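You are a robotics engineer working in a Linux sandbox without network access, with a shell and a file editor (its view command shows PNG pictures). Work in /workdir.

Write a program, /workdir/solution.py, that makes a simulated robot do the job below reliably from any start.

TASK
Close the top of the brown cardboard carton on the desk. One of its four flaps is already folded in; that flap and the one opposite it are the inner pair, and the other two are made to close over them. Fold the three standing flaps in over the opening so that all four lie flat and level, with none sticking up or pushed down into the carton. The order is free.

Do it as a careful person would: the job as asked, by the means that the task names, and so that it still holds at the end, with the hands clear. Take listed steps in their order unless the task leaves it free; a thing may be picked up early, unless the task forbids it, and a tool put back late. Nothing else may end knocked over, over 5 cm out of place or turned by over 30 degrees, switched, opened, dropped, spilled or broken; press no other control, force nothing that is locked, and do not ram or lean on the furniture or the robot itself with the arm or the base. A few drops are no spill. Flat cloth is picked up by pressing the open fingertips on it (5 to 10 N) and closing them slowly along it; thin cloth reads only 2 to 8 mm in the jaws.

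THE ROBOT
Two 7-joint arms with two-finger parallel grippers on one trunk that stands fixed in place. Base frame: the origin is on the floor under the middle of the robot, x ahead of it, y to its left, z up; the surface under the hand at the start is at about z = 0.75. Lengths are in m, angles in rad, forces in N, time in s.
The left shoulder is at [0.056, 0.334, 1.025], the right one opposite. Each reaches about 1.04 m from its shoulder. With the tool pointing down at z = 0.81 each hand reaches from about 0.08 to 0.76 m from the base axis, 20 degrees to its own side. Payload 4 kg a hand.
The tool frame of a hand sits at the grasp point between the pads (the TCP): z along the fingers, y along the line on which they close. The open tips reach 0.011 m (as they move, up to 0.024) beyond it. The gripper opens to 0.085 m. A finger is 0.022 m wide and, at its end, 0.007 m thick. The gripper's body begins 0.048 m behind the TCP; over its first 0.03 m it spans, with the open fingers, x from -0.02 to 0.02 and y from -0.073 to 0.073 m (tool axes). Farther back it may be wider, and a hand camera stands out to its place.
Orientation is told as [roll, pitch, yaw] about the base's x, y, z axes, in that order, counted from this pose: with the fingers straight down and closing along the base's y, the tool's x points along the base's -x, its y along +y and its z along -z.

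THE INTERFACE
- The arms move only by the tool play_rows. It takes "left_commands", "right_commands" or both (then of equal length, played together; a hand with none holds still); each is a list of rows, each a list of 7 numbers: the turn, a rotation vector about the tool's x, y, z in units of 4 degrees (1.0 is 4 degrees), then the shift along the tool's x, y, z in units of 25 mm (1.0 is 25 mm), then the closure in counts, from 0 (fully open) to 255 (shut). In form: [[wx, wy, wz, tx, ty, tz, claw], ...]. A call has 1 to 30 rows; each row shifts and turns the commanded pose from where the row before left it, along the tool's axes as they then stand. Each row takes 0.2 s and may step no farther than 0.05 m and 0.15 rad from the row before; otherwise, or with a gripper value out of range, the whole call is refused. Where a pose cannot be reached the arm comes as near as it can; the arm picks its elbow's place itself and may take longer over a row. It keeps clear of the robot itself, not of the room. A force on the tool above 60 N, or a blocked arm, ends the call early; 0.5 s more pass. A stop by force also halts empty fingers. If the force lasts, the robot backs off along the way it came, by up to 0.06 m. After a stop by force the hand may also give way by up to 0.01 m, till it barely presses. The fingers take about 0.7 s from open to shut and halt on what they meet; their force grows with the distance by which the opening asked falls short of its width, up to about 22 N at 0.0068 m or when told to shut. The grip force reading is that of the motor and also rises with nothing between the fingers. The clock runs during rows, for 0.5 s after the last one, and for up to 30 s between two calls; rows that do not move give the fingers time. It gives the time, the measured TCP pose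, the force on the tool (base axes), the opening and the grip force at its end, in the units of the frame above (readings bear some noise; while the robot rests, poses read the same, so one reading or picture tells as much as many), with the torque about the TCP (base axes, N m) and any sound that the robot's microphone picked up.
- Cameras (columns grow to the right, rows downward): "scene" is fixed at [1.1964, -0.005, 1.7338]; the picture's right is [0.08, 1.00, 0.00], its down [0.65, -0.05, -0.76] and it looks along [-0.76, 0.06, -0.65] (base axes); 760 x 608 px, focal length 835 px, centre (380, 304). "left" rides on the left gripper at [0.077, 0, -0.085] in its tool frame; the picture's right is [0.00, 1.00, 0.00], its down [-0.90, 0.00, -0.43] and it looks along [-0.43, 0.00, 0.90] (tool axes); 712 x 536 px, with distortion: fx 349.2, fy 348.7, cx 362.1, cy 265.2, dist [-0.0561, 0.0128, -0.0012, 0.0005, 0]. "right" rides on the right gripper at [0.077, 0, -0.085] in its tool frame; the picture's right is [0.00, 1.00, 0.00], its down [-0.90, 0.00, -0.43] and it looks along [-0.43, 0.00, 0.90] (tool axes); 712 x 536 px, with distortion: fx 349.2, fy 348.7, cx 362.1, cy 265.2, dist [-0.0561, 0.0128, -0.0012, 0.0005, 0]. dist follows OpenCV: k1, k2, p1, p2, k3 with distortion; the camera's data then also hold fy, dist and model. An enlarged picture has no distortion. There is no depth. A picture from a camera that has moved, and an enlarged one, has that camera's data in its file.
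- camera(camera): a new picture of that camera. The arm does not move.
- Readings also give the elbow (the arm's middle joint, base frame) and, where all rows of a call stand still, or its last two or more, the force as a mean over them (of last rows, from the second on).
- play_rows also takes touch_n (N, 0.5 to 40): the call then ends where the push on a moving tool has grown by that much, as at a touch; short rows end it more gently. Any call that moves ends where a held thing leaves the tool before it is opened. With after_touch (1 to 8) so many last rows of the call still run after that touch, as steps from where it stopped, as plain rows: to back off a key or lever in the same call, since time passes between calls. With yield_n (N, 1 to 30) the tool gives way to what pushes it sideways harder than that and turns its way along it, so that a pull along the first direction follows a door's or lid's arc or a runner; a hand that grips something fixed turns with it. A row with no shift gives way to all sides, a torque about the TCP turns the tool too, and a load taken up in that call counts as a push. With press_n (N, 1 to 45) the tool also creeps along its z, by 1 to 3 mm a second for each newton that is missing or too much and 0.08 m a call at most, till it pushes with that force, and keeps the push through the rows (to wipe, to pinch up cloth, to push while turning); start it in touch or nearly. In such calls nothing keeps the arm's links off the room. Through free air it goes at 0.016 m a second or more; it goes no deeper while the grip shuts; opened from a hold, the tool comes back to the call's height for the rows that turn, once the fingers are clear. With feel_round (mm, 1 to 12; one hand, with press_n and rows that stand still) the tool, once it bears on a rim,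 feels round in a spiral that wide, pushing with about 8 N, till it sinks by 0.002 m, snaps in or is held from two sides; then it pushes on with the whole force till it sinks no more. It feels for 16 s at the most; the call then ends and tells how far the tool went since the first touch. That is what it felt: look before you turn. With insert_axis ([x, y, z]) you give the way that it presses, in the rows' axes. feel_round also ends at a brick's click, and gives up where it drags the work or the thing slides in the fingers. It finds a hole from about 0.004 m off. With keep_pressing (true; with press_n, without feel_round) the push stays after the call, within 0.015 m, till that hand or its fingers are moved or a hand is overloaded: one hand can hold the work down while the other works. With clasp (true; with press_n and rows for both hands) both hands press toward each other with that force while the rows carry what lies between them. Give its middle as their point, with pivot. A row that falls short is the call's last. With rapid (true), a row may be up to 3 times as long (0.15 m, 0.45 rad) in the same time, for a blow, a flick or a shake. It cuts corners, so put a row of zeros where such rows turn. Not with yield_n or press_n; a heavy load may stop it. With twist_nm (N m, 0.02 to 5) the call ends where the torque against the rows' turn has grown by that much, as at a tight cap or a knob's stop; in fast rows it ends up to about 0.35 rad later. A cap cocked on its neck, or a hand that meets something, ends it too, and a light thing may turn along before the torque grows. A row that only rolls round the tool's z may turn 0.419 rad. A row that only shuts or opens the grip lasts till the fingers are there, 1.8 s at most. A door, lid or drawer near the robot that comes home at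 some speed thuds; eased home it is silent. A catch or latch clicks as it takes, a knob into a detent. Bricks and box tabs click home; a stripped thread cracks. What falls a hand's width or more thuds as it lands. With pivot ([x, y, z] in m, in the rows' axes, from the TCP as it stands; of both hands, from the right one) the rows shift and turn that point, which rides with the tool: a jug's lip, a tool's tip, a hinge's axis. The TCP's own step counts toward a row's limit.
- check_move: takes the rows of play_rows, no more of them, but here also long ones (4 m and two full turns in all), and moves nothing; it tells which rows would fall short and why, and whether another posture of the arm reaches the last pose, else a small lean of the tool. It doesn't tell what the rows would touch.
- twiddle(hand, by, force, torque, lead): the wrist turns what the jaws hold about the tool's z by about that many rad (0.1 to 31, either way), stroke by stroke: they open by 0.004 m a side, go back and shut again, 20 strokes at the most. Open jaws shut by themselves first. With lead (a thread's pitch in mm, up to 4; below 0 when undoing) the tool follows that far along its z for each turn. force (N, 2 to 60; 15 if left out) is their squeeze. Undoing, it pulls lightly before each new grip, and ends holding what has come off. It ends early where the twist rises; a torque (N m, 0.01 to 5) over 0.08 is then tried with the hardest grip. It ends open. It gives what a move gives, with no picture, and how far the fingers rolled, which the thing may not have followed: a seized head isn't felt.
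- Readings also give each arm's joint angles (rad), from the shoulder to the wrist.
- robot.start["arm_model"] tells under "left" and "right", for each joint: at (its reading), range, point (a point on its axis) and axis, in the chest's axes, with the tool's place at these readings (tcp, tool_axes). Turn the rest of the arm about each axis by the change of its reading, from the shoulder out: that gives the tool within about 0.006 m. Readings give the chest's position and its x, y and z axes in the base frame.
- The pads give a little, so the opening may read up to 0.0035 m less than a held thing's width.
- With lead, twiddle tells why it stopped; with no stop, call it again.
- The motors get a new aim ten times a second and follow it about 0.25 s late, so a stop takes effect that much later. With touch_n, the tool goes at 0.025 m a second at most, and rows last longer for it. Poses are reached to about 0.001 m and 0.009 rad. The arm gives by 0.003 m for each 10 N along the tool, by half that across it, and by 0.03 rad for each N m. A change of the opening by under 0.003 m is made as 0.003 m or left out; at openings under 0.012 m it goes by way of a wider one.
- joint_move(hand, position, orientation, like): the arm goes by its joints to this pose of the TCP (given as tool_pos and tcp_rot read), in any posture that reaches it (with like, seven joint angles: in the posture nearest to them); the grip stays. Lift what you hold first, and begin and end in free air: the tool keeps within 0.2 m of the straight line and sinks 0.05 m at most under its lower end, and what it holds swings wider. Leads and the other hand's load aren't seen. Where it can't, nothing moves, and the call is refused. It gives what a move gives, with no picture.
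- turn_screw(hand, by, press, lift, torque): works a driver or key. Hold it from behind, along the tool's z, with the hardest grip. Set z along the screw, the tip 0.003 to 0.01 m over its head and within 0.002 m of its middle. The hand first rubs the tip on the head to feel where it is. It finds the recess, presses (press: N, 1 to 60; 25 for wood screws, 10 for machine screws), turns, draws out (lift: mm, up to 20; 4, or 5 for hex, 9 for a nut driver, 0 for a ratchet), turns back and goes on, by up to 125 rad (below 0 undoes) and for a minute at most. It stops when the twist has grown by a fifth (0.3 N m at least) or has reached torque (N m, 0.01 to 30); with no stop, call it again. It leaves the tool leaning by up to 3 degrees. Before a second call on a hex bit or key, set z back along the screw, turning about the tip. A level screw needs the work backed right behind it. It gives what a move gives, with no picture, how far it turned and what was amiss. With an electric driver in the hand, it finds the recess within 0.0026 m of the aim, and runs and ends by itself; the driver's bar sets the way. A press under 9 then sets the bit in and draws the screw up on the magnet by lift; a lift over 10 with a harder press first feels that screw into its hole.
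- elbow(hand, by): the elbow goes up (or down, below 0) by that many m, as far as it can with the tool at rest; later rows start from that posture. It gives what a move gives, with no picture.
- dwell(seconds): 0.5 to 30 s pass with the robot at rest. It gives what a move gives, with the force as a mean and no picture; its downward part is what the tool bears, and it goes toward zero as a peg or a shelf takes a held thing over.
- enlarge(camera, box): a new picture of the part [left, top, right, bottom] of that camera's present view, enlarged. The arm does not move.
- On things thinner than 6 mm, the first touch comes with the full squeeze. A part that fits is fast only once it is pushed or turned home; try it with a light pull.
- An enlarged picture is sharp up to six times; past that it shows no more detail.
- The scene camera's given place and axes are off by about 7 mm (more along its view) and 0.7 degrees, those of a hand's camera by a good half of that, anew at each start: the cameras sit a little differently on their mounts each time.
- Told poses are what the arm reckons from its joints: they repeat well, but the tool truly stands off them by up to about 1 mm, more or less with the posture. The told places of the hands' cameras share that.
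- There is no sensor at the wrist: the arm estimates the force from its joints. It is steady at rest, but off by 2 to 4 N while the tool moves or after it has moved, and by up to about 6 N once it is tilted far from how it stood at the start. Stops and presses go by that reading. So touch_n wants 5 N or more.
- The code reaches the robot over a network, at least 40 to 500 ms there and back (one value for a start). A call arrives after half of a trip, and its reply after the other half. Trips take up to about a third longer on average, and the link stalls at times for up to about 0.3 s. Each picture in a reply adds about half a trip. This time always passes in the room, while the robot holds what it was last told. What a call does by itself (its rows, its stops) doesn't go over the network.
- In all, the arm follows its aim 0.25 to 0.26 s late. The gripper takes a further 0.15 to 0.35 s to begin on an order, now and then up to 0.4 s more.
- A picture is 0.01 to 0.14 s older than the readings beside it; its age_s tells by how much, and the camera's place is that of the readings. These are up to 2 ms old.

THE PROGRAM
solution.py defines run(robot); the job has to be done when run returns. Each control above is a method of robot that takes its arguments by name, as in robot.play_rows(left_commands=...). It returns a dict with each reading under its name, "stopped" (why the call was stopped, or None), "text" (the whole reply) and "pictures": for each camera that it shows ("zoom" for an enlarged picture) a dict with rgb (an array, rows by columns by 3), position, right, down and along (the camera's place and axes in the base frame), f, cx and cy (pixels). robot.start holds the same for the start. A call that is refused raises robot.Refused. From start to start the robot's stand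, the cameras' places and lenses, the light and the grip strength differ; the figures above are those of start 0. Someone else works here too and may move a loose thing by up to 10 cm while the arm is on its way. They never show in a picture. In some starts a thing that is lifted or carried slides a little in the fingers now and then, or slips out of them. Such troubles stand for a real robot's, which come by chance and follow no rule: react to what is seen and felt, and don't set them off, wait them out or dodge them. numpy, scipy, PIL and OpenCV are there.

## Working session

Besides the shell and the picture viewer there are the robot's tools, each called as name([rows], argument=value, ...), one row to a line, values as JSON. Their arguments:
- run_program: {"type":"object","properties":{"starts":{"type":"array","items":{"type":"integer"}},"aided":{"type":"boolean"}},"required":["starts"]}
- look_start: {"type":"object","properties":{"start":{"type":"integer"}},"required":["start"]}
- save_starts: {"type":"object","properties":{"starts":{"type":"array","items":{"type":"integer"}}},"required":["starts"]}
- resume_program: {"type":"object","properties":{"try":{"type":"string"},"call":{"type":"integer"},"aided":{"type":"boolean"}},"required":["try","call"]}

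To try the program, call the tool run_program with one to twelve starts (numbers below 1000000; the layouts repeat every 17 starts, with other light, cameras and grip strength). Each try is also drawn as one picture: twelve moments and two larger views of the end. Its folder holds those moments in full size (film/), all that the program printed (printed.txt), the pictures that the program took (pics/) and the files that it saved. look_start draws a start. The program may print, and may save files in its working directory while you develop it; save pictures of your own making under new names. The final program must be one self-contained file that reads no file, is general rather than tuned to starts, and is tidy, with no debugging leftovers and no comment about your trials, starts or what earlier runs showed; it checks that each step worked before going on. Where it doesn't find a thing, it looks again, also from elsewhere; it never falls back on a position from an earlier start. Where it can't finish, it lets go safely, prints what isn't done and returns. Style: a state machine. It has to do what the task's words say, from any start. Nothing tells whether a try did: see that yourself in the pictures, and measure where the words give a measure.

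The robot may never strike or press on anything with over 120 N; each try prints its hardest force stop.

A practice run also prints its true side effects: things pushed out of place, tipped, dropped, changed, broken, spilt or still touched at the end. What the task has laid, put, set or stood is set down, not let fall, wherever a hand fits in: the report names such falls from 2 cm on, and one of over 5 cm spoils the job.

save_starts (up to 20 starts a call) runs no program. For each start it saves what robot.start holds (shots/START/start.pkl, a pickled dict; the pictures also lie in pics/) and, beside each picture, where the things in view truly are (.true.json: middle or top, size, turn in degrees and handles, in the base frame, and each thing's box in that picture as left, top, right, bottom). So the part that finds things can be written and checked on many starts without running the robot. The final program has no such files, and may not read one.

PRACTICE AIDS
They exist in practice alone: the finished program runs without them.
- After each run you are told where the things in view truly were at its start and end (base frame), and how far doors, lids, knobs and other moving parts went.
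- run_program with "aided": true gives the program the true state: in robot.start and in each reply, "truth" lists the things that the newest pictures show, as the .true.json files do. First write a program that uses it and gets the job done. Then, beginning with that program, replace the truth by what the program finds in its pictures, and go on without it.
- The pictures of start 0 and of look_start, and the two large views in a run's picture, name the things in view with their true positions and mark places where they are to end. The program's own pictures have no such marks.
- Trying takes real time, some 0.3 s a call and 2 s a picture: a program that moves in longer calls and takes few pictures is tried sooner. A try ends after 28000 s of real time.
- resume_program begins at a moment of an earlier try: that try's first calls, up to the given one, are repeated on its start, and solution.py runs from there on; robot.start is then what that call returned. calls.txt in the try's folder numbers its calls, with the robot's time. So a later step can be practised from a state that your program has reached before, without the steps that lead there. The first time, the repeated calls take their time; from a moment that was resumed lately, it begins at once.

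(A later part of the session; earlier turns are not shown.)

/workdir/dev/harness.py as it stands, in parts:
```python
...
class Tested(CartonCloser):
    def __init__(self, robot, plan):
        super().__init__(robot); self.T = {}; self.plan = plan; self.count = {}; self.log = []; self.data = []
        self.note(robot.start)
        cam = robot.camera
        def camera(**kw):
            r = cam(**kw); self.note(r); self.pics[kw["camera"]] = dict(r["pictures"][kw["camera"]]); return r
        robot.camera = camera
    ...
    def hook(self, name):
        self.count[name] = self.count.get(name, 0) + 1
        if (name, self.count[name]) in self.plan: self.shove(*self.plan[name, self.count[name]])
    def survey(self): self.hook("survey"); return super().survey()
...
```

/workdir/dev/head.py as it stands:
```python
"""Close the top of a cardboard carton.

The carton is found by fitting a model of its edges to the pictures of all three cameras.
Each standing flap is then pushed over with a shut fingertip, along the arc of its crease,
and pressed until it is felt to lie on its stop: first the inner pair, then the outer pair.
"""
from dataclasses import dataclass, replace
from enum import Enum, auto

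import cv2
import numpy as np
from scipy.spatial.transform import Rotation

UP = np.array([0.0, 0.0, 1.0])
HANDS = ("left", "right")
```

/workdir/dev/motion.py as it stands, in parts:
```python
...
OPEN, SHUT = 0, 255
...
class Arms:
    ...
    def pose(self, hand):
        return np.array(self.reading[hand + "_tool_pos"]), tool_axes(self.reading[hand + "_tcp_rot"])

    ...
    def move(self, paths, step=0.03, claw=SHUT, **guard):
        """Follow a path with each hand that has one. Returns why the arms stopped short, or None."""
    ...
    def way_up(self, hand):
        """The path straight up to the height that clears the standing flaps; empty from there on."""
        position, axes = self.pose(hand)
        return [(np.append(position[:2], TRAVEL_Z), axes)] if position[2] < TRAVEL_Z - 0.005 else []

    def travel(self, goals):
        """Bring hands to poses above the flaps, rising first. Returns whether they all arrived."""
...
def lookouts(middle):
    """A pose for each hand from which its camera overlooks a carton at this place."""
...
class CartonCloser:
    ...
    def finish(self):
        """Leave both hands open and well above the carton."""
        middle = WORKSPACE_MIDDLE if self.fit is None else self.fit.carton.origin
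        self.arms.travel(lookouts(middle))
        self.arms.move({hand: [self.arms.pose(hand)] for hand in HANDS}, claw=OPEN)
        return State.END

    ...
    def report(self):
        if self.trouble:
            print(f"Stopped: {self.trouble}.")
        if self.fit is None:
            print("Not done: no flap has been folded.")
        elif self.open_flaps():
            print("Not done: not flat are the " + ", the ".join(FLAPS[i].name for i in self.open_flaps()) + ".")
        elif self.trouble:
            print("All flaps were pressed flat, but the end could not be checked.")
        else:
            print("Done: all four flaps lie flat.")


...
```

run_program(starts=[2,3,4,5,6,7], aided=true)

```text
start 2: the program crashed; ended at 24 s after 11 calls; force stops 0; side effects: carton was pushed out of place; picture: runs/007_start2/film.png
truly, at the start (base frame, m): carton far flap middle [0.345, 0.0, 0.952], turned to 10.0 degrees (shut -90.0, open 72.0); carton wall flap middle [0.5, 0.146, 0.966], turned to 3.0 degrees (shut -90.0, open 3.0); carton room flap middle [0.5, -0.152, 0.953], turned to 10.0 degrees (shut -90.0, open 128.0); carton near flap middle [0.575, 0.0, 0.885], turned to -90.0 degrees (shut -90.0, open 104.0); open carton middle [0.5, 0.0, 0.82], turned 90.0 degrees; wet wipes pack middle [0.793, -0.255, 0.926]; place card middle [0.3, -0.39, 0.751], turned -85.0 degrees
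truly, at the end (base frame, m): carton far flap middle [0.456, 0.0, 0.952], turned to 10.0 degrees (shut -90.0, open 72.0); carton wall flap middle [0.611, 0.145, 0.966], turned to 3.0 degrees (shut -90.0, open 3.0); carton room flap middle [0.61, -0.153, 0.953], turned to 10.0 degrees (shut -90.0, open 128.0)
truly, parts that move: carton far flap turns from -90 (shut) to 72 (open) degrees: 10 at the start, 10 to 10 on the way, 10 at the end; carton wall flap turns from -90 (shut) to 3 (open) degrees: 3 at the start, 3 to 3 on the way, 3 at the end; carton room flap turns from -90 (shut) to 128 (open) degrees: 10 at the start, 10 to 10 on the way, 10 at the end; carton near flap turns from -90 (shut) to 104 (open) degrees: -90 at the start, -90 to -90 on the way, -90 at the end; back leaf of the table 9 card turns from 0 (shut) to 180 (open) degrees: -0 at the start, -0 to -0 on the way, -0 at the end
SHOVED [111.  -1.   0.] 0 [  0. 100. 100.  93.]
Traceback (most recent call last):
  File "solution.py", line 793, in run
    m.run()
    ~~~~~^^
  File "solution.py", line 595, in run
    state = getattr(self, state.name.lower())()
  File "solution.py", line 650, in choose
    self.stroke = self.plan(index, hand_for(self.fit.carton, index))
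                  ~~~~~~~~~^^^^^^^^^^^^^^^^^^^^^^^^^^^^^^^^^^^^^^^^^
TypeError: 'dict' object is not callable

start 3: the program crashed; ended at 3 s after 4 calls; force stops 0; side effects: none; picture: runs/007_start3/film.png
truly, at the start (base frame, m): carton far flap middle [0.395, 0.05, 0.952], turned to 10.0 degrees (shut -90.0, open 72.0); carton wall flap middle [0.55, 0.196, 0.966], turned to 3.0 degrees (shut -90.0, open 3.0); carton room flap middle [0.55, -0.102, 0.953], turned to 10.0 degrees (shut -90.0, open 128.0); carton near flap middle [0.625, 0.05, 0.885], turned to -90.0 degrees (shut -90.0, open 104.0); open carton middle [0.55, 0.05, 0.82], turned 90.0 degrees
truly, at the end (base frame, m): carton far flap middle [0.395, 0.05, 0.952], turned to 10.0 degrees (shut -90.0, open 72.0); carton wall flap middle [0.55, 0.196, 0.966], turned to 3.0 degrees (shut -90.0, open 3.0); carton room flap middle [0.55, -0.102, 0.953], turned to 10.0 degrees (shut -90.0, open 128.0)
truly, parts that move: carton far flap turns from -90 (shut) to 72 (open) degrees: 10 at the start, 10 to 10 on the way, 10 at the end; carton wall flap turns from -90 (shut) to 3 (open) degrees: 3 at the start, 3 to 3 on the way, 3 at the end; carton room flap turns from -90 (shut) to 128 (open) degrees: 10 at the start, 10 to 10 on the way, 10 at the end; carton near flap turns from -90 (shut) to 104 (open) degrees: -90 at the start, -90 to -90 on the way, -90 at the end
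Traceback (most recent call last):
  File "solution.py", line 793, in run
    m.run()
    ~~~~~^^
  File "solution.py", line 595, in run
    state = getattr(self, state.name.lower())()
  File "solution.py", line 650, in choose
    self.stroke = self.plan(index, hand_for(self.fit.carton, index))
                  ~~~~~~~~~^^^^^^^^^^^^^^^^^^^^^^^^^^^^^^^^^^^^^^^^^
TypeError: 'dict' object is not callable

start 4: the program crashed; ended at 5 s after 4 calls; force stops 0; side effects: none; picture: runs/007_start4/film.png
truly, at the start (base frame, m): carton far flap middle [0.395, 0.0, 0.952], turned to 10.0 degrees (shut -90.0, open 72.0); carton wall flap middle [0.55, 0.146, 0.966], turned to 3.0 degrees (shut -90.0, open 3.0); carton room flap middle [0.55, -0.152, 0.953], turned to 10.0 degrees (shut -90.0, open 128.0); carton near flap middle [0.625, 0.0, 0.885], turned to -90.0 degrees (shut -90.0, open 104.0); open carton middle [0.55, 0.0, 0.82], turned 90.0 degrees; place card middle [0.35, -0.39, 0.751], turned -85.0 degrees
truly, at the end (base frame, m): carton far flap middle [0.395, 0.0, 0.952], turned to 10.0 degrees (shut -90.0, open 72.0); carton wall flap middle [0.55, 0.146, 0.966], turned to 3.0 degrees (shut -90.0, open 3.0); carton room flap middle [0.55, -0.152, 0.953], turned to 10.0 degrees (shut -90.0, open 128.0)
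truly, parts that move: carton far flap turns from -90 (shut) to 72 (open) degrees: 10 at the start, 10 to 10 on the way, 10 at the end; carton wall flap turns from -90 (shut) to 3 (open) degrees: 3 at the start, 3 to 3 on the way, 3 at the end; carton room flap turns from -90 (shut) to 128 (open) degrees: 10 at the start, 10 to 10 on the way, 10 at the end; carton near flap turns from -90 (shut) to 104 (open) degrees: -90 at the start, -90 to -90 on the way, -90 at the end
Traceback (most recent call last):
  File "solution.py", line 793, in run
    m.run()
    ~~~~~^^
  File "solution.py", line 595, in run
    state = getattr(self, state.name.lower())()
  File "solution.py", line 650, in choose
    self.stroke = self.plan(index, hand_for(self.fit.carton, index))
                  ~~~~~~~~~^^^^^^^^^^^^^^^^^^^^^^^^^^^^^^^^^^^^^^^^^
TypeError: 'dict' object is not callable

start 5: the program crashed; ended at 2 s after 4 calls; force stops 0; side effects: none; picture: runs/007_start5/film.png
truly, at the start (base frame, m): carton far flap middle [0.345, 0.0, 0.952], turned to 10.0 degrees (shut -90.0, open 72.0); carton wall flap middle [0.5, 0.146, 0.966], turned to 3.0 degrees (shut -90.0, open 3.0); carton room flap middle [0.5, -0.152, 0.953], turned to 10.0 degrees (shut -90.0, open 128.0); carton near flap middle [0.575, 0.0, 0.885], turned to -90.0 degrees (shut -90.0, open 104.0); open carton middle [0.5, 0.0, 0.82], turned 90.0 degrees
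truly, at the end (base frame, m): carton far flap middle [0.345, 0.0, 0.952], turned to 10.0 degrees (shut -90.0, open 72.0); carton wall flap middle [0.5, 0.146, 0.966], turned to 3.0 degrees (shut -90.0, open 3.0); carton room flap middle [0.5, -0.152, 0.953], turned to 10.0 degrees (shut -90.0, open 128.0)
truly, parts that move: carton far flap turns from -90 (shut) to 72 (open) degrees: 10 at the start, 10 to 10 on the way, 10 at the end; carton wall flap turns from -90 (shut) to 3 (open) degrees: 3 at the start, 3 to 3 on the way, 3 at the end; carton room flap turns from -90 (shut) to 128 (open) degrees: 10 at the start, 10 to 10 on the way, 10 at the end; carton near flap turns from -90 (shut) to 104 (open) degrees: -90 at the start, -90 to -90 on the way, -90 at the end
Traceback (most recent call last):
  File "solution.py", line 793, in run
    m.run()
    ~~~~~^^
  File "solution.py", line 595, in run
    state = getattr(self, state.name.lower())()
  File "solution.py", line 650, in choose
    self.stroke = self.plan(index, hand_for(self.fit.carton, index))
                  ~~~~~~~~~^^^^^^^^^^^^^^^^^^^^^^^^^^^^^^^^^^^^^^^^^
TypeError: 'dict' object is not callable

start 6: the program crashed; ended at 3 s after 4 calls; force stops 0; side effects: none; picture: runs/007_start6/film.png
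truly, at the start (base frame, m): carton far flap middle [0.395, 0.05, 0.952], turned to 10.0 degrees (shut -90.0, open 72.0); carton wall flap middle [0.55, 0.196, 0.966], turned to 3.0 degrees (shut -90.0, open 3.0); carton room flap middle [0.55, -0.103, 0.953], turned to 10.0 degrees (shut -90.0, open 128.0); carton near flap middle [0.625, 0.05, 0.885], turned to -90.0 degrees (shut -90.0, open 104.0); open carton middle [0.55, 0.05, 0.82], turned 90.0 degrees; place card middle [0.35, -0.34, 0.751], turned -85.0 degrees
truly, at the end (base frame, m): carton far flap middle [0.395, 0.05, 0.952], turned to 10.0 degrees (shut -90.0, open 72.0); carton wall flap middle [0.55, 0.196, 0.966], turned to 3.0 degrees (shut -90.0, open 3.0); carton room flap middle [0.55, -0.103, 0.953], turned to 10.0 degrees (shut -90.0, open 128.0)
truly, parts that move: carton far flap turns from -90 (shut) to 72 (open) degrees: 10 at the start, 10 to 10 on the way, 10 at the end; carton wall flap turns from -90 (shut) to 3 (open) degrees: 3 at the start, 3 to 3 on the way, 3 at the end; carton room flap turns from -90 (shut) to 128 (open) degrees: 10 at the start, 10 to 10 on the way, 10 at the end; carton near flap turns from -90 (shut) to 104 (open) degrees: -90 at the start, -90 to -90 on the way, -90 at the end
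Traceback (most recent call last):
  File "solution.py", line 793, in run
    m.run()
    ~~~~~^^
  File "solution.py", line 595, in run
    state = getattr(self, state.name.lower())()
  File "solution.py", line 650, in choose
    self.stroke = self.plan(index, hand_for(self.fit.carton, index))
                  ~~~~~~~~~^^^^^^^^^^^^^^^^^^^^^^^^^^^^^^^^^^^^^^^^^
TypeError: 'dict' object is not callable

start 7: the program crashed; ended at 2 s after 4 calls; force stops 0; side effects: none; picture: runs/007_start7/film.png
truly, at the start (base frame, m): carton far flap middle [0.395, 0.0, 0.952], turned to 10.0 degrees (shut -90.0, open 72.0); carton wall flap middle [0.55, 0.146, 0.966], turned to 3.0 degrees (shut -90.0, open 3.0); carton room flap middle [0.55, -0.152, 0.953], turned to 10.0 degrees (shut -90.0, open 128.0); carton near flap middle [0.625, 0.0, 0.885], turned to -90.0 degrees (shut -90.0, open 104.0); open carton middle [0.55, 0.0, 0.82], turned 90.0 degrees
truly, at the end (base frame, m): carton far flap middle [0.395, 0.0, 0.952], turned to 10.0 degrees (shut -90.0, open 72.0); carton wall flap middle [0.55, 0.146, 0.966], turned to 3.0 degrees (shut -90.0, open 3.0); carton room flap middle [0.55, -0.152, 0.953], turned to 10.0 degrees (shut -90.0, open 128.0)
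truly, parts that move: carton far flap turns from -90 (shut) to 72 (open) degrees: 10 at the start, 10 to 10 on the way, 10 at the end; carton wall flap turns from -90 (shut) to 3 (open) degrees: 3 at the start, 3 to 3 on the way, 3 at the end; carton room flap turns from -90 (shut) to 128 (open) degrees: 10 at the start, 10 to 10 on the way, 10 at the end; carton near flap turns from -90 (shut) to 104 (open) degrees: -90 at the start, -90 to -90 on the way, -90 at the end
Traceback (most recent call last):
  File "solution.py", line 793, in run
    m.run()
    ~~~~~^^
  File "solution.py", line 595, in run
    state = getattr(self, state.name.lower())()
  File "solution.py", line 650, in choose
    self.stroke = self.plan(index, hand_for(self.fit.carton, index))
                  ~~~~~~~~~^^^^^^^^^^^^^^^^^^^^^^^^^^^^^^^^^^^^^^^^^
TypeError: 'dict' object is not callable
```

```bash
cd /workdir/dev; sed -i 's/self\.plan = plan/self.shoves = plan/; s/in self\.plan: self\.shove(\*self\.plan\[/in self.shoves: self.shove(*self.shoves[/' harness.py; grep -n "plan\|shoves" harness.py; cat head.py vision.py motion.py harness.py > ../solution.py
```

```text
7:    def __init__(self, robot, plan):
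8:        super().__init__(robot); self.T = {}; self.shoves = plan; self.count = {}; self.log = []; self.data = []
51:        if (name, self.count[name]) in self.shoves: self.shove(*self.shoves[name, self.count[name]])
```

run_program(starts=[2,3,4,5,6,7], aided=true)

```text
start 2: the program ran to its end; ended at 135 s after 46 calls; force stops 0; side effects: carton was pushed out of place; picture: runs/008_start2/film.png
truly, at the start (base frame, m): carton far flap middle [0.345, 0.0, 0.952], turned to 10.0 degrees (shut -90.0, open 72.0); carton wall flap middle [0.5, 0.146, 0.966], turned to 3.0 degrees (shut -90.0, open 3.0); carton room flap middle [0.5, -0.152, 0.953], turned to 10.0 degrees (shut -90.0, open 128.0); carton near flap middle [0.575, 0.0, 0.885], turned to -90.0 degrees (shut -90.0, open 104.0); open carton middle [0.5, 0.0, 0.82], turned 90.0 degrees; wet wipes pack middle [0.793, -0.255, 0.926]; place card middle [0.3, -0.39, 0.751], turned -85.0 degrees
truly, at the end (base frame, m): carton far flap middle [0.536, 0.0, 0.885], turned to -90.0 degrees (shut -90.0, open 72.0); carton wall flap middle [0.611, 0.065, 0.89], turned to -90.0 degrees (shut -90.0, open 3.0); carton room flap middle [0.611, -0.078, 0.89], turned to -90.0 degrees (shut -90.0, open 128.0)
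truly, parts that move: carton far flap turns from -90 (shut) to 72 (open) degrees: 10 at the start, -90 to 10 on the way, -90 at the end; carton wall flap turns from -90 (shut) to 3 (open) degrees: 3 at the start, -90 to 3 on the way, -90 at the end; carton room flap turns from -90 (shut) to 128 (open) degrees: 10 at the start, -90 to 10.1 on the way, -90 at the end; carton near flap turns from -90 (shut) to 104 (open) degrees: -90 at the start, -90 to -90 on the way, -90 at the end; back leaf of the table 9 card turns from 0 (shut) to 180 (open) degrees: -0 at the start, -0 to -0 on the way, -0 at the end
SHOVED [111.  -1.   0.] 0 [  0. 100. 100.  93.]
Done: all four flaps lie flat.
max err [3. 5. 1. 0. 1. 1. 2. 1.] felt [np.float64(0.3), np.float64(0.3), np.float64(-0.1)] strokes [0, 1, 1, 1] end [610.  -1. 750.] 0 [0. 0. 0. 0.]

start 3: the program ran to its end; ended at 144 s after 50 calls; force stops 0; side effects: carton was pushed out of place; picture: runs/008_start3/film.png
truly, at the start (base frame, m): carton far flap middle [0.395, 0.05, 0.952], turned to 10.0 degrees (shut -90.0, open 72.0); carton wall flap middle [0.55, 0.196, 0.966], turned to 3.0 degrees (shut -90.0, open 3.0); carton room flap middle [0.55, -0.102, 0.953], turned to 10.0 degrees (shut -90.0, open 128.0); carton near flap middle [0.625, 0.05, 0.885], turned to -90.0 degrees (shut -90.0, open 104.0); open carton middle [0.55, 0.05, 0.82], turned 90.0 degrees
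truly, at the end (base frame, m): carton far flap middle [0.476, 0.156, 0.885], turned to -90.0 degrees (shut -90.0, open 72.0); carton wall flap middle [0.55, 0.221, 0.89], turned to -90.0 degrees (shut -90.0, open 3.0); carton room flap middle [0.551, 0.078, 0.89], turned to -90.0 degrees (shut -90.0, open 128.0)
truly, parts that move: carton far flap turns from -90 (shut) to 72 (open) degrees: 10 at the start, -90 to 10 on the way, -90 at the end; carton wall flap turns from -90 (shut) to 3 (open) degrees: 3 at the start, -90 to 3 on the way, -90 at the end; carton room flap turns from -90 (shut) to 128 (open) degrees: 10 at the start, -90 to 10.1 on the way, -90 at the end; carton near flap turns from -90 (shut) to 104 (open) degrees: -90 at the start, -90 to -90 on the way, -90 at the end; back leaf of the table 9 card turns from 0 (shut) to 180 (open) degrees: -0 at the start, -0 to -0 on the way, -0 at the end
SHOVED [  0. 105.   0.] 1 [  0. 100. 100.  93.]
Done: all four flaps lie flat.
max err [2. 2. 2. 0. 1. 1. 2. 1.] felt [np.float64(1.1), np.float64(0.3), np.float64(1.0)] strokes [0, 1, 1, 1] end [550. 156. 750.] 1 [0. 0. 0. 0.]

start 4: the program ran to its end; ended at 154 s after 50 calls; force stops 0; side effects: carton was pushed out of place; picture: runs/008_start4/film.png
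truly, at the start (base frame, m): carton far flap middle [0.395, 0.0, 0.952], turned to 10.0 degrees (shut -90.0, open 72.0); carton wall flap middle [0.55, 0.146, 0.966], turned to 3.0 degrees (shut -90.0, open 3.0); carton room flap middle [0.55, -0.152, 0.953], turned to 10.0 degrees (shut -90.0, open 128.0); carton near flap middle [0.625, 0.0, 0.885], turned to -90.0 degrees (shut -90.0, open 104.0); open carton middle [0.55, 0.0, 0.82], turned 90.0 degrees; place card middle [0.35, -0.39, 0.751], turned -85.0 degrees
truly, at the end (base frame, m): carton far flap middle [0.46, -0.081, 0.885], turned to -90.0 degrees (shut -90.0, open 72.0); carton wall flap middle [0.542, -0.025, 0.89], turned to -90.0 degrees (shut -90.0, open 3.0); carton room flap middle [0.526, -0.166, 0.89], turned to -90.0 degrees (shut -90.0, open 128.0)
truly, parts that move: carton far flap turns from -90 (shut) to 72 (open) degrees: 10 at the start, -90 to 10 on the way, -90 at the end; carton wall flap turns from -90 (shut) to 3 (open) degrees: 3 at the start, -90 to 3 on the way, -90 at the end; carton room flap turns from -90 (shut) to 128 (open) degrees: 10 at the start, -90 to 10 on the way, -90 at the end; carton near flap turns from -90 (shut) to 104 (open) degrees: -90 at the start, -90 to -90 on the way, -90 at the end; back leaf of the table 8 card turns from 0 (shut) to 180 (open) degrees: -0 at the start, -0 to -0 on the way, -0 at the end
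SHOVED [-15. -90.   0.] -6 [  0.   0. 100.  93.]
Done: all four flaps lie flat.
max err [4. 5. 2. 0. 1. 2. 3. 1.] felt [np.float64(2.0), np.float64(0.2), np.float64(0.7)] strokes [0, 1, 1, 1] end [535. -90. 750.] -6 [0. 0. 0. 0.]

start 5: the program ran to its end; ended at 147 s after 56 calls; force stops 0; side effects: carton was pushed out of place; picture: runs/008_start5/film.png
truly, at the start (base frame, m): carton far flap middle [0.345, 0.0, 0.952], turned to 10.0 degrees (shut -90.0, open 72.0); carton wall flap middle [0.5, 0.146, 0.966], turned to 3.0 degrees (shut -90.0, open 3.0); carton room flap middle [0.5, -0.152, 0.953], turned to 10.0 degrees (shut -90.0, open 128.0); carton near flap middle [0.575, 0.0, 0.885], turned to -90.0 degrees (shut -90.0, open 104.0); open carton middle [0.5, 0.0, 0.82], turned 90.0 degrees
truly, at the end (base frame, m): carton far flap middle [0.497, 0.006, 0.885], turned to -90.0 degrees (shut -90.0, open 72.0); carton wall flap middle [0.564, 0.08, 0.89], turned to -90.0 degrees (shut -90.0, open 3.0); carton room flap middle [0.581, -0.062, 0.89], turned to -90.0 degrees (shut -90.0, open 128.0)
truly, parts that move: carton far flap turns from -90 (shut) to 72 (open) degrees: 10 at the start, -90 to 10 on the way, -90 at the end; carton wall flap turns from -90 (shut) to 3 (open) degrees: 3 at the start, -90 to 3 on the way, -90 at the end; carton room flap turns from -90 (shut) to 128 (open) degrees: 10 at the start, -90 to 10.1 on the way, -90 at the end; carton near flap turns from -90 (shut) to 104 (open) degrees: -90 at the start, -90 to -90 on the way, -90 at the end
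SHOVED [72. 15.  0.] 7 [  0. 100. 100.  93.]
second inner flap: the push was stopped early; looking again.
Done: all four flaps lie flat.
max err [3. 4. 3. 0. 3. 3. 2. 1.] felt [np.float64(0.3), np.float64(0.1), np.float64(0.6)] strokes [0, 2, 1, 1] end [572.  16. 750.] 7 [0. 0. 0. 0.]

start 6: the program ran to its end; ended at 154 s after 57 calls; force stops 0; side effects: carton was pushed out of place; picture: runs/008_start6/film.png
truly, at the start (base frame, m): carton far flap middle [0.395, 0.05, 0.952], turned to 10.0 degrees (shut -90.0, open 72.0); carton wall flap middle [0.55, 0.196, 0.966], turned to 3.0 degrees (shut -90.0, open 3.0); carton room flap middle [0.55, -0.103, 0.953], turned to 10.0 degrees (shut -90.0, open 128.0); carton near flap middle [0.625, 0.05, 0.885], turned to -90.0 degrees (shut -90.0, open 104.0); open carton middle [0.55, 0.05, 0.82], turned 90.0 degrees; place card middle [0.35, -0.34, 0.751], turned -85.0 degrees
truly, at the end (base frame, m): carton far flap middle [0.475, -0.001, 0.885], turned to -90.0 degrees (shut -90.0, open 72.0); carton wall flap middle [0.55, 0.064, 0.89], turned to -90.0 degrees (shut -90.0, open 3.0); carton room flap middle [0.55, -0.079, 0.89], turned to -90.0 degrees (shut -90.0, open 128.0)
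truly, parts that move: carton far flap turns from -90 (shut) to 72 (open) degrees: 10 at the start, -90 to 10 on the way, -90 at the end; carton wall flap turns from -90 (shut) to 3 (open) degrees: 3 at the start, -90 to 3 on the way, -90 at the end; carton room flap turns from -90 (shut) to 128 (open) degrees: 10 at the start, -90 to 10.1 on the way, -90 at the end; carton near flap turns from -90 (shut) to 104 (open) degrees: -90 at the start, -90 to -90 on the way, -90 at the end
SHOVED [  0. -51.   0.] 0 [  0.   0. 100.  93.]
short outer flap: no stop was felt; looking again.
Done: all four flaps lie flat.
max err [3. 2. 3. 0. 1. 1. 2. 1.] felt [np.float64(-1.8), np.float64(-7.8), np.float64(-2.8), np.float64(-2.5)] strokes [0, 1, 2, 1] end [550.  -1. 750.] 0 [0. 0. 0. 0.]

start 7: the program ran to its end; ended at 155 s after 57 calls; force stops 0; side effects: carton was pushed out of place; picture: runs/008_start7/film.png
truly, at the start (base frame, m): carton far flap middle [0.395, 0.0, 0.952], turned to 10.0 degrees (shut -90.0, open 72.0); carton wall flap middle [0.55, 0.146, 0.966], turned to 3.0 degrees (shut -90.0, open 3.0); carton room flap middle [0.55, -0.152, 0.953], turned to 10.0 degrees (shut -90.0, open 128.0); carton near flap middle [0.625, 0.0, 0.885], turned to -90.0 degrees (shut -90.0, open 104.0); open carton middle [0.55, 0.0, 0.82], turned 90.0 degrees
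truly, at the end (base frame, m): carton far flap middle [0.469, 0.091, 0.885], turned to -90.0 degrees (shut -90.0, open 72.0); carton wall flap middle [0.541, 0.16, 0.89], turned to -90.0 degrees (shut -90.0, open 3.0); carton room flap middle [0.547, 0.017, 0.89], turned to -90.0 degrees (shut -90.0, open 128.0)
truly, parts that move: carton far flap turns from -90 (shut) to 72 (open) degrees: 10 at the start, -90 to 10 on the way, -90 at the end; carton wall flap turns from -90 (shut) to 3 (open) degrees: 3 at the start, -90 to 3 on the way, -90 at the end; carton room flap turns from -90 (shut) to 128 (open) degrees: 10 at the start, -90 to 10 on the way, -90 at the end; carton near flap turns from -90 (shut) to 104 (open) degrees: -90 at the start, -90 to -90 on the way, -90 at the end
SHOVED [-6. 94.  0.] 2 [ 0.  0.  0. 93.]
Done: all four flaps lie flat.
max err [3. 3. 1. 0. 1. 1. 1. 1.] felt [np.float64(-0.5), np.float64(0.2), np.float64(0.4), np.float64(-0.3)] strokes [0, 1, 1, 2] end [544.  94. 750.] 2 [0. 0. 0. 0.]
```

```bash
cd /workdir/dev; python - <<'EOF'
s=open('motion.py').read()
s=s.replace('''        self.arms.travel(lookouts(middle))
        self.arms.move({hand: [self.arms.pose(hand)] for hand in HANDS}, claw=OPEN)
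''','''        if not self.arms.travel(lookouts(middle)) and any(self.arms.way_up(hand) for hand in HANDS):
            self.trouble = "the hands could not be lifted clear"
        self.arms.move({hand: [self.arms.pose(hand)] for hand in HANDS}, claw=OPEN)
''')
s=s.replace('''            print("All flaps were pressed flat, but the end could not be checked.")''','''            print("All flaps were pressed flat, but the job is not confirmed as done.")''')
open('motion.py','w').write(s)
EOF
cat head.py vision.py motion.py > ../solution.py; cd ..; python -m pyflakes solution.py 2>&1 | head; awk '{ if (length($0)>m) m=length($0) } END {print m, NR}' solution.py; grep -n -i "truth\|pickle\|open(\|imwrite" solution.py; cp solution.py dev/solution_v2.py
```

```text
python3.13: No module named pyflakes
115 725
```

run_program(starts=[100,101,102,103,104,105,106,107,108,109,110,111])

```text
start 100: the program ran to its end; ended at 116 s after 39 calls; force stops 0; side effects: none; picture: runs/009_start100/film.png
truly, at the start (base frame, m): carton far flap middle [0.345, 0.0, 0.952], turned to 10.0 degrees (shut -90.0, open 72.0); carton wall flap middle [0.5, 0.146, 0.966], turned to 3.0 degrees (shut -90.0, open 3.0); carton room flap middle [0.5, -0.153, 0.953], turned to 10.0 degrees (shut -90.0, open 128.0); carton near flap middle [0.575, 0.0, 0.885], turned to -90.0 degrees (shut -90.0, open 104.0); open carton middle [0.5, 0.0, 0.82], turned 90.0 degrees; wet wipes pack middle [0.793, -0.255, 0.926]; place card middle [0.3, -0.39, 0.751], turned -85.0 degrees
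truly, at the end (base frame, m): carton far flap middle [0.425, 0.0, 0.885], turned to -90.0 degrees (shut -90.0, open 72.0); carton wall flap middle [0.5, 0.065, 0.89], turned to -90.0 degrees (shut -90.0, open 3.0); carton room flap middle [0.5, -0.078, 0.89], turned to -90.0 degrees (shut -90.0, open 128.0)
truly, parts that move: carton far flap turns from -90 (shut) to 72 (open) degrees: 10 at the start, -90 to 10 on the way, -90 at the end; carton wall flap turns from -90 (shut) to 3 (open) degrees: 3 at the start, -90 to 3 on the way, -90 at the end; carton room flap turns from -90 (shut) to 128 (open) degrees: 10 at the start, -90 to 10 on the way, -90 at the end; carton near flap turns from -90 (shut) to 104 (open) degrees: -90 at the start, -90 to -90 on the way, -90 at the end
Done: all four flaps lie flat.

start 101: the program ran to its end; ended at 106 s after 39 calls; force stops 0; side effects: none; picture: runs/009_start101/film.png
truly, at the start (base frame, m): carton far flap middle [0.345, 0.0, 0.952], turned to 10.0 degrees (shut -90.0, open 72.0); carton wall flap middle [0.5, 0.146, 0.966], turned to 3.0 degrees (shut -90.0, open 3.0); carton room flap middle [0.5, -0.153, 0.953], turned to 10.0 degrees (shut -90.0, open 128.0); carton near flap middle [0.575, 0.0, 0.885], turned to -90.0 degrees (shut -90.0, open 104.0); open carton middle [0.5, 0.0, 0.82], turned 90.0 degrees
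truly, at the end (base frame, m): carton far flap middle [0.425, 0.0, 0.885], turned to -90.0 degrees (shut -90.0, open 72.0); carton wall flap middle [0.5, 0.065, 0.89], turned to -90.0 degrees (shut -90.0, open 3.0); carton room flap middle [0.5, -0.077, 0.89], turned to -90.0 degrees (shut -90.0, open 128.0)
truly, parts that move: carton far flap turns from -90 (shut) to 72 (open) degrees: 10 at the start, -90 to 10 on the way, -90 at the end; carton wall flap turns from -90 (shut) to 3 (open) degrees: 3 at the start, -90 to 3 on the way, -90 at the end; carton room flap turns from -90 (shut) to 128 (open) degrees: 10 at the start, -90 to 10 on the way, -90 at the end; carton near flap turns from -90 (shut) to 104 (open) degrees: -90 at the start, -90 to -90 on the way, -90 at the end; back leaf of the table 9 card turns from 0 (shut) to 180 (open) degrees: -0 at the start, -0 to -0 on the way, -0 at the end
Done: all four flaps lie flat.

start 102: the program ran to its end; ended at 118 s after 39 calls; force stops 0; side effects: none; picture: runs/009_start102/film.png
truly, at the start (base frame, m): carton far flap middle [0.395, 0.05, 0.952], turned to 10.0 degrees (shut -90.0, open 72.0); carton wall flap middle [0.55, 0.196, 0.966], turned to 3.0 degrees (shut -90.0, open 3.0); carton room flap middle [0.55, -0.102, 0.953], turned to 10.0 degrees (shut -90.0, open 128.0); carton near flap middle [0.625, 0.05, 0.885], turned to -90.0 degrees (shut -90.0, open 104.0); open carton middle [0.55, 0.05, 0.82], turned 90.0 degrees; place card middle [0.35, -0.34, 0.751], turned -85.0 degrees
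truly, at the end (base frame, m): carton far flap middle [0.475, 0.05, 0.885], turned to -90.0 degrees (shut -90.0, open 72.0); carton wall flap middle [0.55, 0.115, 0.89], turned to -90.0 degrees (shut -90.0, open 3.0); carton room flap middle [0.55, -0.027, 0.89], turned to -90.0 degrees (shut -90.0, open 128.0)
truly, parts that move: carton far flap turns from -90 (shut) to 72 (open) degrees: 10 at the start, -90 to 10 on the way, -90 at the end; carton wall flap turns from -90 (shut) to 3 (open) degrees: 3 at the start, -90 to 3 on the way, -90 at the end; carton room flap turns from -90 (shut) to 128 (open) degrees: 10 at the start, -90 to 10 on the way, -90 at the end; carton near flap turns from -90 (shut) to 104 (open) degrees: -90 at the start, -90 to -90 on the way, -90 at the end
Done: all four flaps lie flat.

start 103: the program ran to its end; ended at 109 s after 39 calls; force stops 0; side effects: none; picture: runs/009_start103/film.png
truly, at the start (base frame, m): carton far flap middle [0.395, 0.0, 0.952], turned to 10.0 degrees (shut -90.0, open 72.0); carton wall flap middle [0.55, 0.146, 0.966], turned to 3.0 degrees (shut -90.0, open 3.0); carton room flap middle [0.55, -0.152, 0.953], turned to 10.0 degrees (shut -90.0, open 128.0); carton near flap middle [0.625, 0.0, 0.885], turned to -90.0 degrees (shut -90.0, open 104.0); open carton middle [0.55, 0.0, 0.82], turned 90.0 degrees
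truly, at the end (base frame, m): carton far flap middle [0.475, 0.0, 0.885], turned to -90.0 degrees (shut -90.0, open 72.0); carton wall flap middle [0.55, 0.065, 0.89], turned to -90.0 degrees (shut -90.0, open 3.0); carton room flap middle [0.55, -0.077, 0.89], turned to -90.0 degrees (shut -90.0, open 128.0)
truly, parts that move: carton far flap turns from -90 (shut) to 72 (open) degrees: 10 at the start, -90 to 10 on the way, -90 at the end; carton wall flap turns from -90 (shut) to 3 (open) degrees: 3 at the start, -90 to 3 on the way, -90 at the end; carton room flap turns from -90 (shut) to 128 (open) degrees: 10 at the start, -90 to 10 on the way, -90 at the end; carton near flap turns from -90 (shut) to 104 (open) degrees: -90 at the start, -90 to -90 on the way, -90 at the end
Done: all four flaps lie flat.

start 104: the program ran to its end; ended at 116 s after 39 calls; force stops 0; side effects: none; picture: runs/009_start104/film.png
truly, at the start (base frame, m): carton far flap middle [0.345, 0.0, 0.952], turned to 10.0 degrees (shut -90.0, open 72.0); carton wall flap middle [0.5, 0.146, 0.966], turned to 3.0 degrees (shut -90.0, open 3.0); carton room flap middle [0.5, -0.152, 0.953], turned to 10.0 degrees (shut -90.0, open 128.0); carton near flap middle [0.575, 0.0, 0.885], turned to -90.0 degrees (shut -90.0, open 104.0); open carton middle [0.5, 0.0, 0.82], turned 90.0 degrees; place card middle [0.3, -0.39, 0.751], turned -85.0 degrees; back leaf of the table 9 card middle [0.3, -0.39, 0.75], turned to -0.0 degrees (shut 0.0, open 180.0); wet wipes pack middle [0.793, -0.255, 0.926]
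truly, at the end (base frame, m): carton far flap middle [0.425, 0.0, 0.885], turned to -90.0 degrees (shut -90.0, open 72.0); carton wall flap middle [0.5, 0.065, 0.89], turned to -90.0 degrees (shut -90.0, open 3.0); carton room flap middle [0.5, -0.077, 0.89], turned to -90.0 degrees (shut -90.0, open 128.0)
truly, parts that move: carton far flap turns from -90 (shut) to 72 (open) degrees: 10 at the start, -90 to 10 on the way, -90 at the end; carton wall flap turns from -90 (shut) to 3 (open) degrees: 3 at the start, -90 to 3 on the way, -90 at the end; carton room flap turns from -90 (shut) to 128 (open) degrees: 10 at the start, -90 to 10 on the way, -90 at the end; carton near flap turns from -90 (shut) to 104 (open) degrees: -90 at the start, -90 to -90 on the way, -90 at the end; back leaf of the table 9 card turns from 0 (shut) to 180 (open) degrees: -0 at the start, -0 to -0 on the way, -0 at the end
Done: all four flaps lie flat.

start 105: the program ran to its end; ended at 110 s after 39 calls; force stops 0; side effects: none; picture: runs/009_start105/film.png
truly, at the start (base frame, m): carton far flap middle [0.395, 0.05, 0.952], turned to 10.0 degrees (shut -90.0, open 72.0); carton wall flap middle [0.55, 0.196, 0.966], turned to 3.0 degrees (shut -90.0, open 3.0); carton room flap middle [0.55, -0.103, 0.953], turned to 10.0 degrees (shut -90.0, open 128.0); carton near flap middle [0.625, 0.05, 0.885], turned to -90.0 degrees (shut -90.0, open 104.0); open carton middle [0.55, 0.05, 0.82], turned 90.0 degrees; place card middle [0.35, -0.34, 0.751], turned -85.0 degrees; back leaf of the table 9 card middle [0.35, -0.34, 0.75], turned to -0.0 degrees (shut 0.0, open 180.0); wet wipes pack middle [0.843, -0.205, 0.926]
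truly, at the end (base frame, m): carton far flap middle [0.475, 0.05, 0.885], turned to -90.0 degrees (shut -90.0, open 72.0); carton wall flap middle [0.55, 0.115, 0.89], turned to -90.0 degrees (shut -90.0, open 3.0); carton room flap middle [0.55, -0.028, 0.89], turned to -90.0 degrees (shut -90.0, open 128.0)
truly, parts that move: carton far flap turns from -90 (shut) to 72 (open) degrees: 10 at the start, -90 to 10 on the way, -90 at the end; carton wall flap turns from -90 (shut) to 3 (open) degrees: 3 at the start, -90 to 3 on the way, -90 at the end; carton room flap turns from -90 (shut) to 128 (open) degrees: 10 at the start, -90 to 10 on the way, -90 at the end; carton near flap turns from -90 (shut) to 104 (open) degrees: -90 at the start, -90 to -90 on the way, -90 at the end; back leaf of the table 9 card turns from 0 (shut) to 180 (open) degrees: -0 at the start, -0 to -0 on the way, -0 at the end
Done: all four flaps lie flat.

start 106: the program ran to its end; ended at 111 s after 39 calls; force stops 0; side effects: none; picture: runs/009_start106/film.png
truly, at the start (base frame, m): carton far flap middle [0.395, 0.0, 0.952], turned to 10.0 degrees (shut -90.0, open 72.0); carton wall flap middle [0.55, 0.146, 0.966], turned to 3.0 degrees (shut -90.0, open 3.0); carton room flap middle [0.55, -0.152, 0.953], turned to 10.0 degrees (shut -90.0, open 128.0); carton near flap middle [0.625, 0.0, 0.885], turned to -90.0 degrees (shut -90.0, open 104.0); open carton middle [0.55, 0.0, 0.82], turned 90.0 degrees
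truly, at the end (base frame, m): carton far flap middle [0.475, 0.0, 0.885], turned to -90.0 degrees (shut -90.0, open 72.0); carton wall flap middle [0.55, 0.065, 0.89], turned to -90.0 degrees (shut -90.0, open 3.0); carton room flap middle [0.55, -0.077, 0.89], turned to -90.0 degrees (shut -90.0, open 128.0)
truly, parts that move: carton far flap turns from -90 (shut) to 72 (open) degrees: 10 at the start, -90 to 10 on the way, -90 at the end; carton wall flap turns from -90 (shut) to 3 (open) degrees: 3 at the start, -90 to 3 on the way, -90 at the end; carton room flap turns from -90 (shut) to 128 (open) degrees: 10 at the start, -90 to 10 on the way, -90 at the end; carton near flap turns from -90 (shut) to 104 (open) degrees: -90 at the start, -90 to -90 on the way, -90 at the end; back leaf of the table 9 card turns from 0 (shut) to 180 (open) degrees: -0 at the start, -0 to -0 on the way, -0 at the end
Done: all four flaps lie flat.

start 107: the program ran to its end; ended at 110 s after 39 calls; force stops 0; side effects: none; picture: runs/009_start107/film.png
truly, at the start (base frame, m): carton far flap middle [0.345, 0.0, 0.952], turned to 10.0 degrees (shut -90.0, open 72.0); carton wall flap middle [0.5, 0.146, 0.966], turned to 3.0 degrees (shut -90.0, open 3.0); carton room flap middle [0.5, -0.152, 0.953], turned to 10.0 degrees (shut -90.0, open 128.0); carton near flap middle [0.575, 0.0, 0.885], turned to -90.0 degrees (shut -90.0, open 104.0); open carton middle [0.5, 0.0, 0.82], turned 90.0 degrees; place card middle [0.3, -0.39, 0.751], turned -85.0 degrees; wet wipes pack middle [0.793, -0.255, 0.926]
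truly, at the end (base frame, m): carton far flap middle [0.425, 0.0, 0.885], turned to -90.0 degrees (shut -90.0, open 72.0); carton wall flap middle [0.5, 0.065, 0.89], turned to -90.0 degrees (shut -90.0, open 3.0); carton room flap middle [0.5, -0.077, 0.89], turned to -90.0 degrees (shut -90.0, open 128.0)
truly, parts that move: carton far flap turns from -90 (shut) to 72 (open) degrees: 10 at the start, -90 to 10 on the way, -90 at the end; carton wall flap turns from -90 (shut) to 3 (open) degrees: 3 at the start, -90 to 3 on the way, -90 at the end; carton room flap turns from -90 (shut) to 128 (open) degrees: 10 at the start, -90 to 10 on the way, -90 at the end; carton near flap turns from -90 (shut) to 104 (open) degrees: -90 at the start, -90 to -90 on the way, -90 at the end
Done: all four flaps lie flat.

start 108: the program ran to its end; ended at 106 s after 39 calls; force stops 0; side effects: none; picture: runs/009_start108/film.png
truly, at the start (base frame, m): carton far flap middle [0.395, 0.05, 0.952], turned to 10.0 degrees (shut -90.0, open 72.0); carton wall flap middle [0.55, 0.196, 0.966], turned to 3.0 degrees (shut -90.0, open 3.0); carton room flap middle [0.55, -0.103, 0.953], turned to 10.0 degrees (shut -90.0, open 128.0); carton near flap middle [0.625, 0.05, 0.885], turned to -90.0 degrees (shut -90.0, open 104.0)
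truly, at the end (base frame, m): carton far flap middle [0.475, 0.05, 0.885], turned to -90.0 degrees (shut -90.0, open 72.0); carton wall flap middle [0.55, 0.115, 0.89], turned to -90.0 degrees (shut -90.0, open 3.0); carton room flap middle [0.55, -0.027, 0.89], turned to -90.0 degrees (shut -90.0, open 128.0)
truly, parts that move: carton far flap turns from -90 (shut) to 72 (open) degrees: 10 at the start, -90 to 10 on the way, -90 at the end; carton wall flap turns from -90 (shut) to 3 (open) degrees: 3 at the start, -90 to 3 on the way, -90 at the end; carton room flap turns from -90 (shut) to 128 (open) degrees: 10 at the start, -90 to 10 on the way, -90 at the end; carton near flap turns from -90 (shut) to 104 (open) degrees: -90 at the start, -90 to -90 on the way, -90 at the end
Done: all four flaps lie flat.

start 109: the program ran to its end; ended at 116 s after 39 calls; force stops 0; side effects: none; picture: runs/009_start109/film.png
truly, at the start (base frame, m): carton far flap middle [0.395, 0.0, 0.952], turned to 10.0 degrees (shut -90.0, open 72.0); carton wall flap middle [0.55, 0.146, 0.966], turned to 3.0 degrees (shut -90.0, open 3.0); carton room flap middle [0.55, -0.152, 0.953], turned to 10.0 degrees (shut -90.0, open 128.0); carton near flap middle [0.625, 0.0, 0.885], turned to -90.0 degrees (shut -90.0, open 104.0); open carton middle [0.55, 0.0, 0.82], turned 90.0 degrees; place card middle [0.35, -0.39, 0.751], turned -85.0 degrees
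truly, at the end (base frame, m): carton far flap middle [0.475, 0.0, 0.885], turned to -90.0 degrees (shut -90.0, open 72.0); carton wall flap middle [0.55, 0.065, 0.89], turned to -90.0 degrees (shut -90.0, open 3.0); carton room flap middle [0.55, -0.077, 0.89], turned to -90.0 degrees (shut -90.0, open 128.0)
truly, parts that move: carton far flap turns from -90 (shut) to 72 (open) degrees: 10 at the start, -90 to 10 on the way, -90 at the end; carton wall flap turns from -90 (shut) to 3 (open) degrees: 3 at the start, -90 to 3 on the way, -90 at the end; carton room flap turns from -90 (shut) to 128 (open) degrees: 10 at the start, -90 to 10 on the way, -90 at the end; carton near flap turns from -90 (shut) to 104 (open) degrees: -90 at the start, -90 to -90 on the way, -90 at the end
Done: all four flaps lie flat.

start 110: the program ran to its end; ended at 113 s after 39 calls; force stops 0; side effects: none; picture: runs/009_start110/film.png
truly, at the start (base frame, m): carton far flap middle [0.345, 0.0, 0.952], turned to 10.0 degrees (shut -90.0, open 72.0); carton wall flap middle [0.5, 0.146, 0.966], turned to 3.0 degrees (shut -90.0, open 3.0); carton room flap middle [0.5, -0.153, 0.953], turned to 10.0 degrees (shut -90.0, open 128.0); carton near flap middle [0.575, 0.0, 0.885], turned to -90.0 degrees (shut -90.0, open 104.0); open carton middle [0.5, 0.0, 0.82], turned 90.0 degrees; wet wipes pack middle [0.793, -0.255, 0.926]; place card middle [0.3, -0.39, 0.751], turned -85.0 degrees
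truly, at the end (base frame, m): carton far flap middle [0.425, 0.0, 0.885], turned to -90.0 degrees (shut -90.0, open 72.0); carton wall flap middle [0.5, 0.065, 0.89], turned to -90.0 degrees (shut -90.0, open 3.0); carton room flap middle [0.5, -0.077, 0.89], turned to -90.0 degrees (shut -90.0, open 128.0)
truly, parts that move: carton far flap turns from -90 (shut) to 72 (open) degrees: 10 at the start, -90 to 10 on the way, -90 at the end; carton wall flap turns from -90 (shut) to 3 (open) degrees: 3 at the start, -90 to 3 on the way, -90 at the end; carton room flap turns from -90 (shut) to 128 (open) degrees: 10 at the start, -90 to 10 on the way, -90 at the end; carton near flap turns from -90 (shut) to 104 (open) degrees: -90 at the start, -90 to -90 on the way, -90 at the end
Done: all four flaps lie flat.

start 111: the program ran to its end; ended at 122 s after 39 calls; force stops 0; side effects: none; picture: runs/009_start111/film.png
truly, at the start (base frame, m): carton far flap middle [0.395, 0.05, 0.952], turned to 10.0 degrees (shut -90.0, open 72.0); carton wall flap middle [0.55, 0.196, 0.966], turned to 3.0 degrees (shut -90.0, open 3.0); carton room flap middle [0.55, -0.103, 0.953], turned to 10.0 degrees (shut -90.0, open 128.0); carton near flap middle [0.625, 0.05, 0.885], turned to -90.0 degrees (shut -90.0, open 104.0); open carton middle [0.55, 0.05, 0.82], turned 90.0 degrees
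truly, at the end (base frame, m): carton far flap middle [0.475, 0.05, 0.885], turned to -90.0 degrees (shut -90.0, open 72.0); carton wall flap middle [0.55, 0.115, 0.89], turned to -90.0 degrees (shut -90.0, open 3.0); carton room flap middle [0.55, -0.028, 0.89], turned to -90.0 degrees (shut -90.0, open 128.0)
truly, parts that move: carton far flap turns from -90 (shut) to 72 (open) degrees: 10 at the start, -90 to 10 on the way, -90 at the end; carton wall flap turns from -90 (shut) to 3 (open) degrees: 3 at the start, -90 to 3 on the way, -90 at the end; carton room flap turns from -90 (shut) to 128 (open) degrees: 10 at the start, -90 to 10 on the way, -90 at the end; carton near flap turns from -90 (shut) to 104 (open) degrees: -90 at the start, -90 to -90 on the way, -90 at the end; back leaf of the table 9 card turns from 0 (shut) to 180 (open) degrees: -0 at the start, -0 to -0 on the way, -0 at the end
Done: all four flaps lie flat.
```

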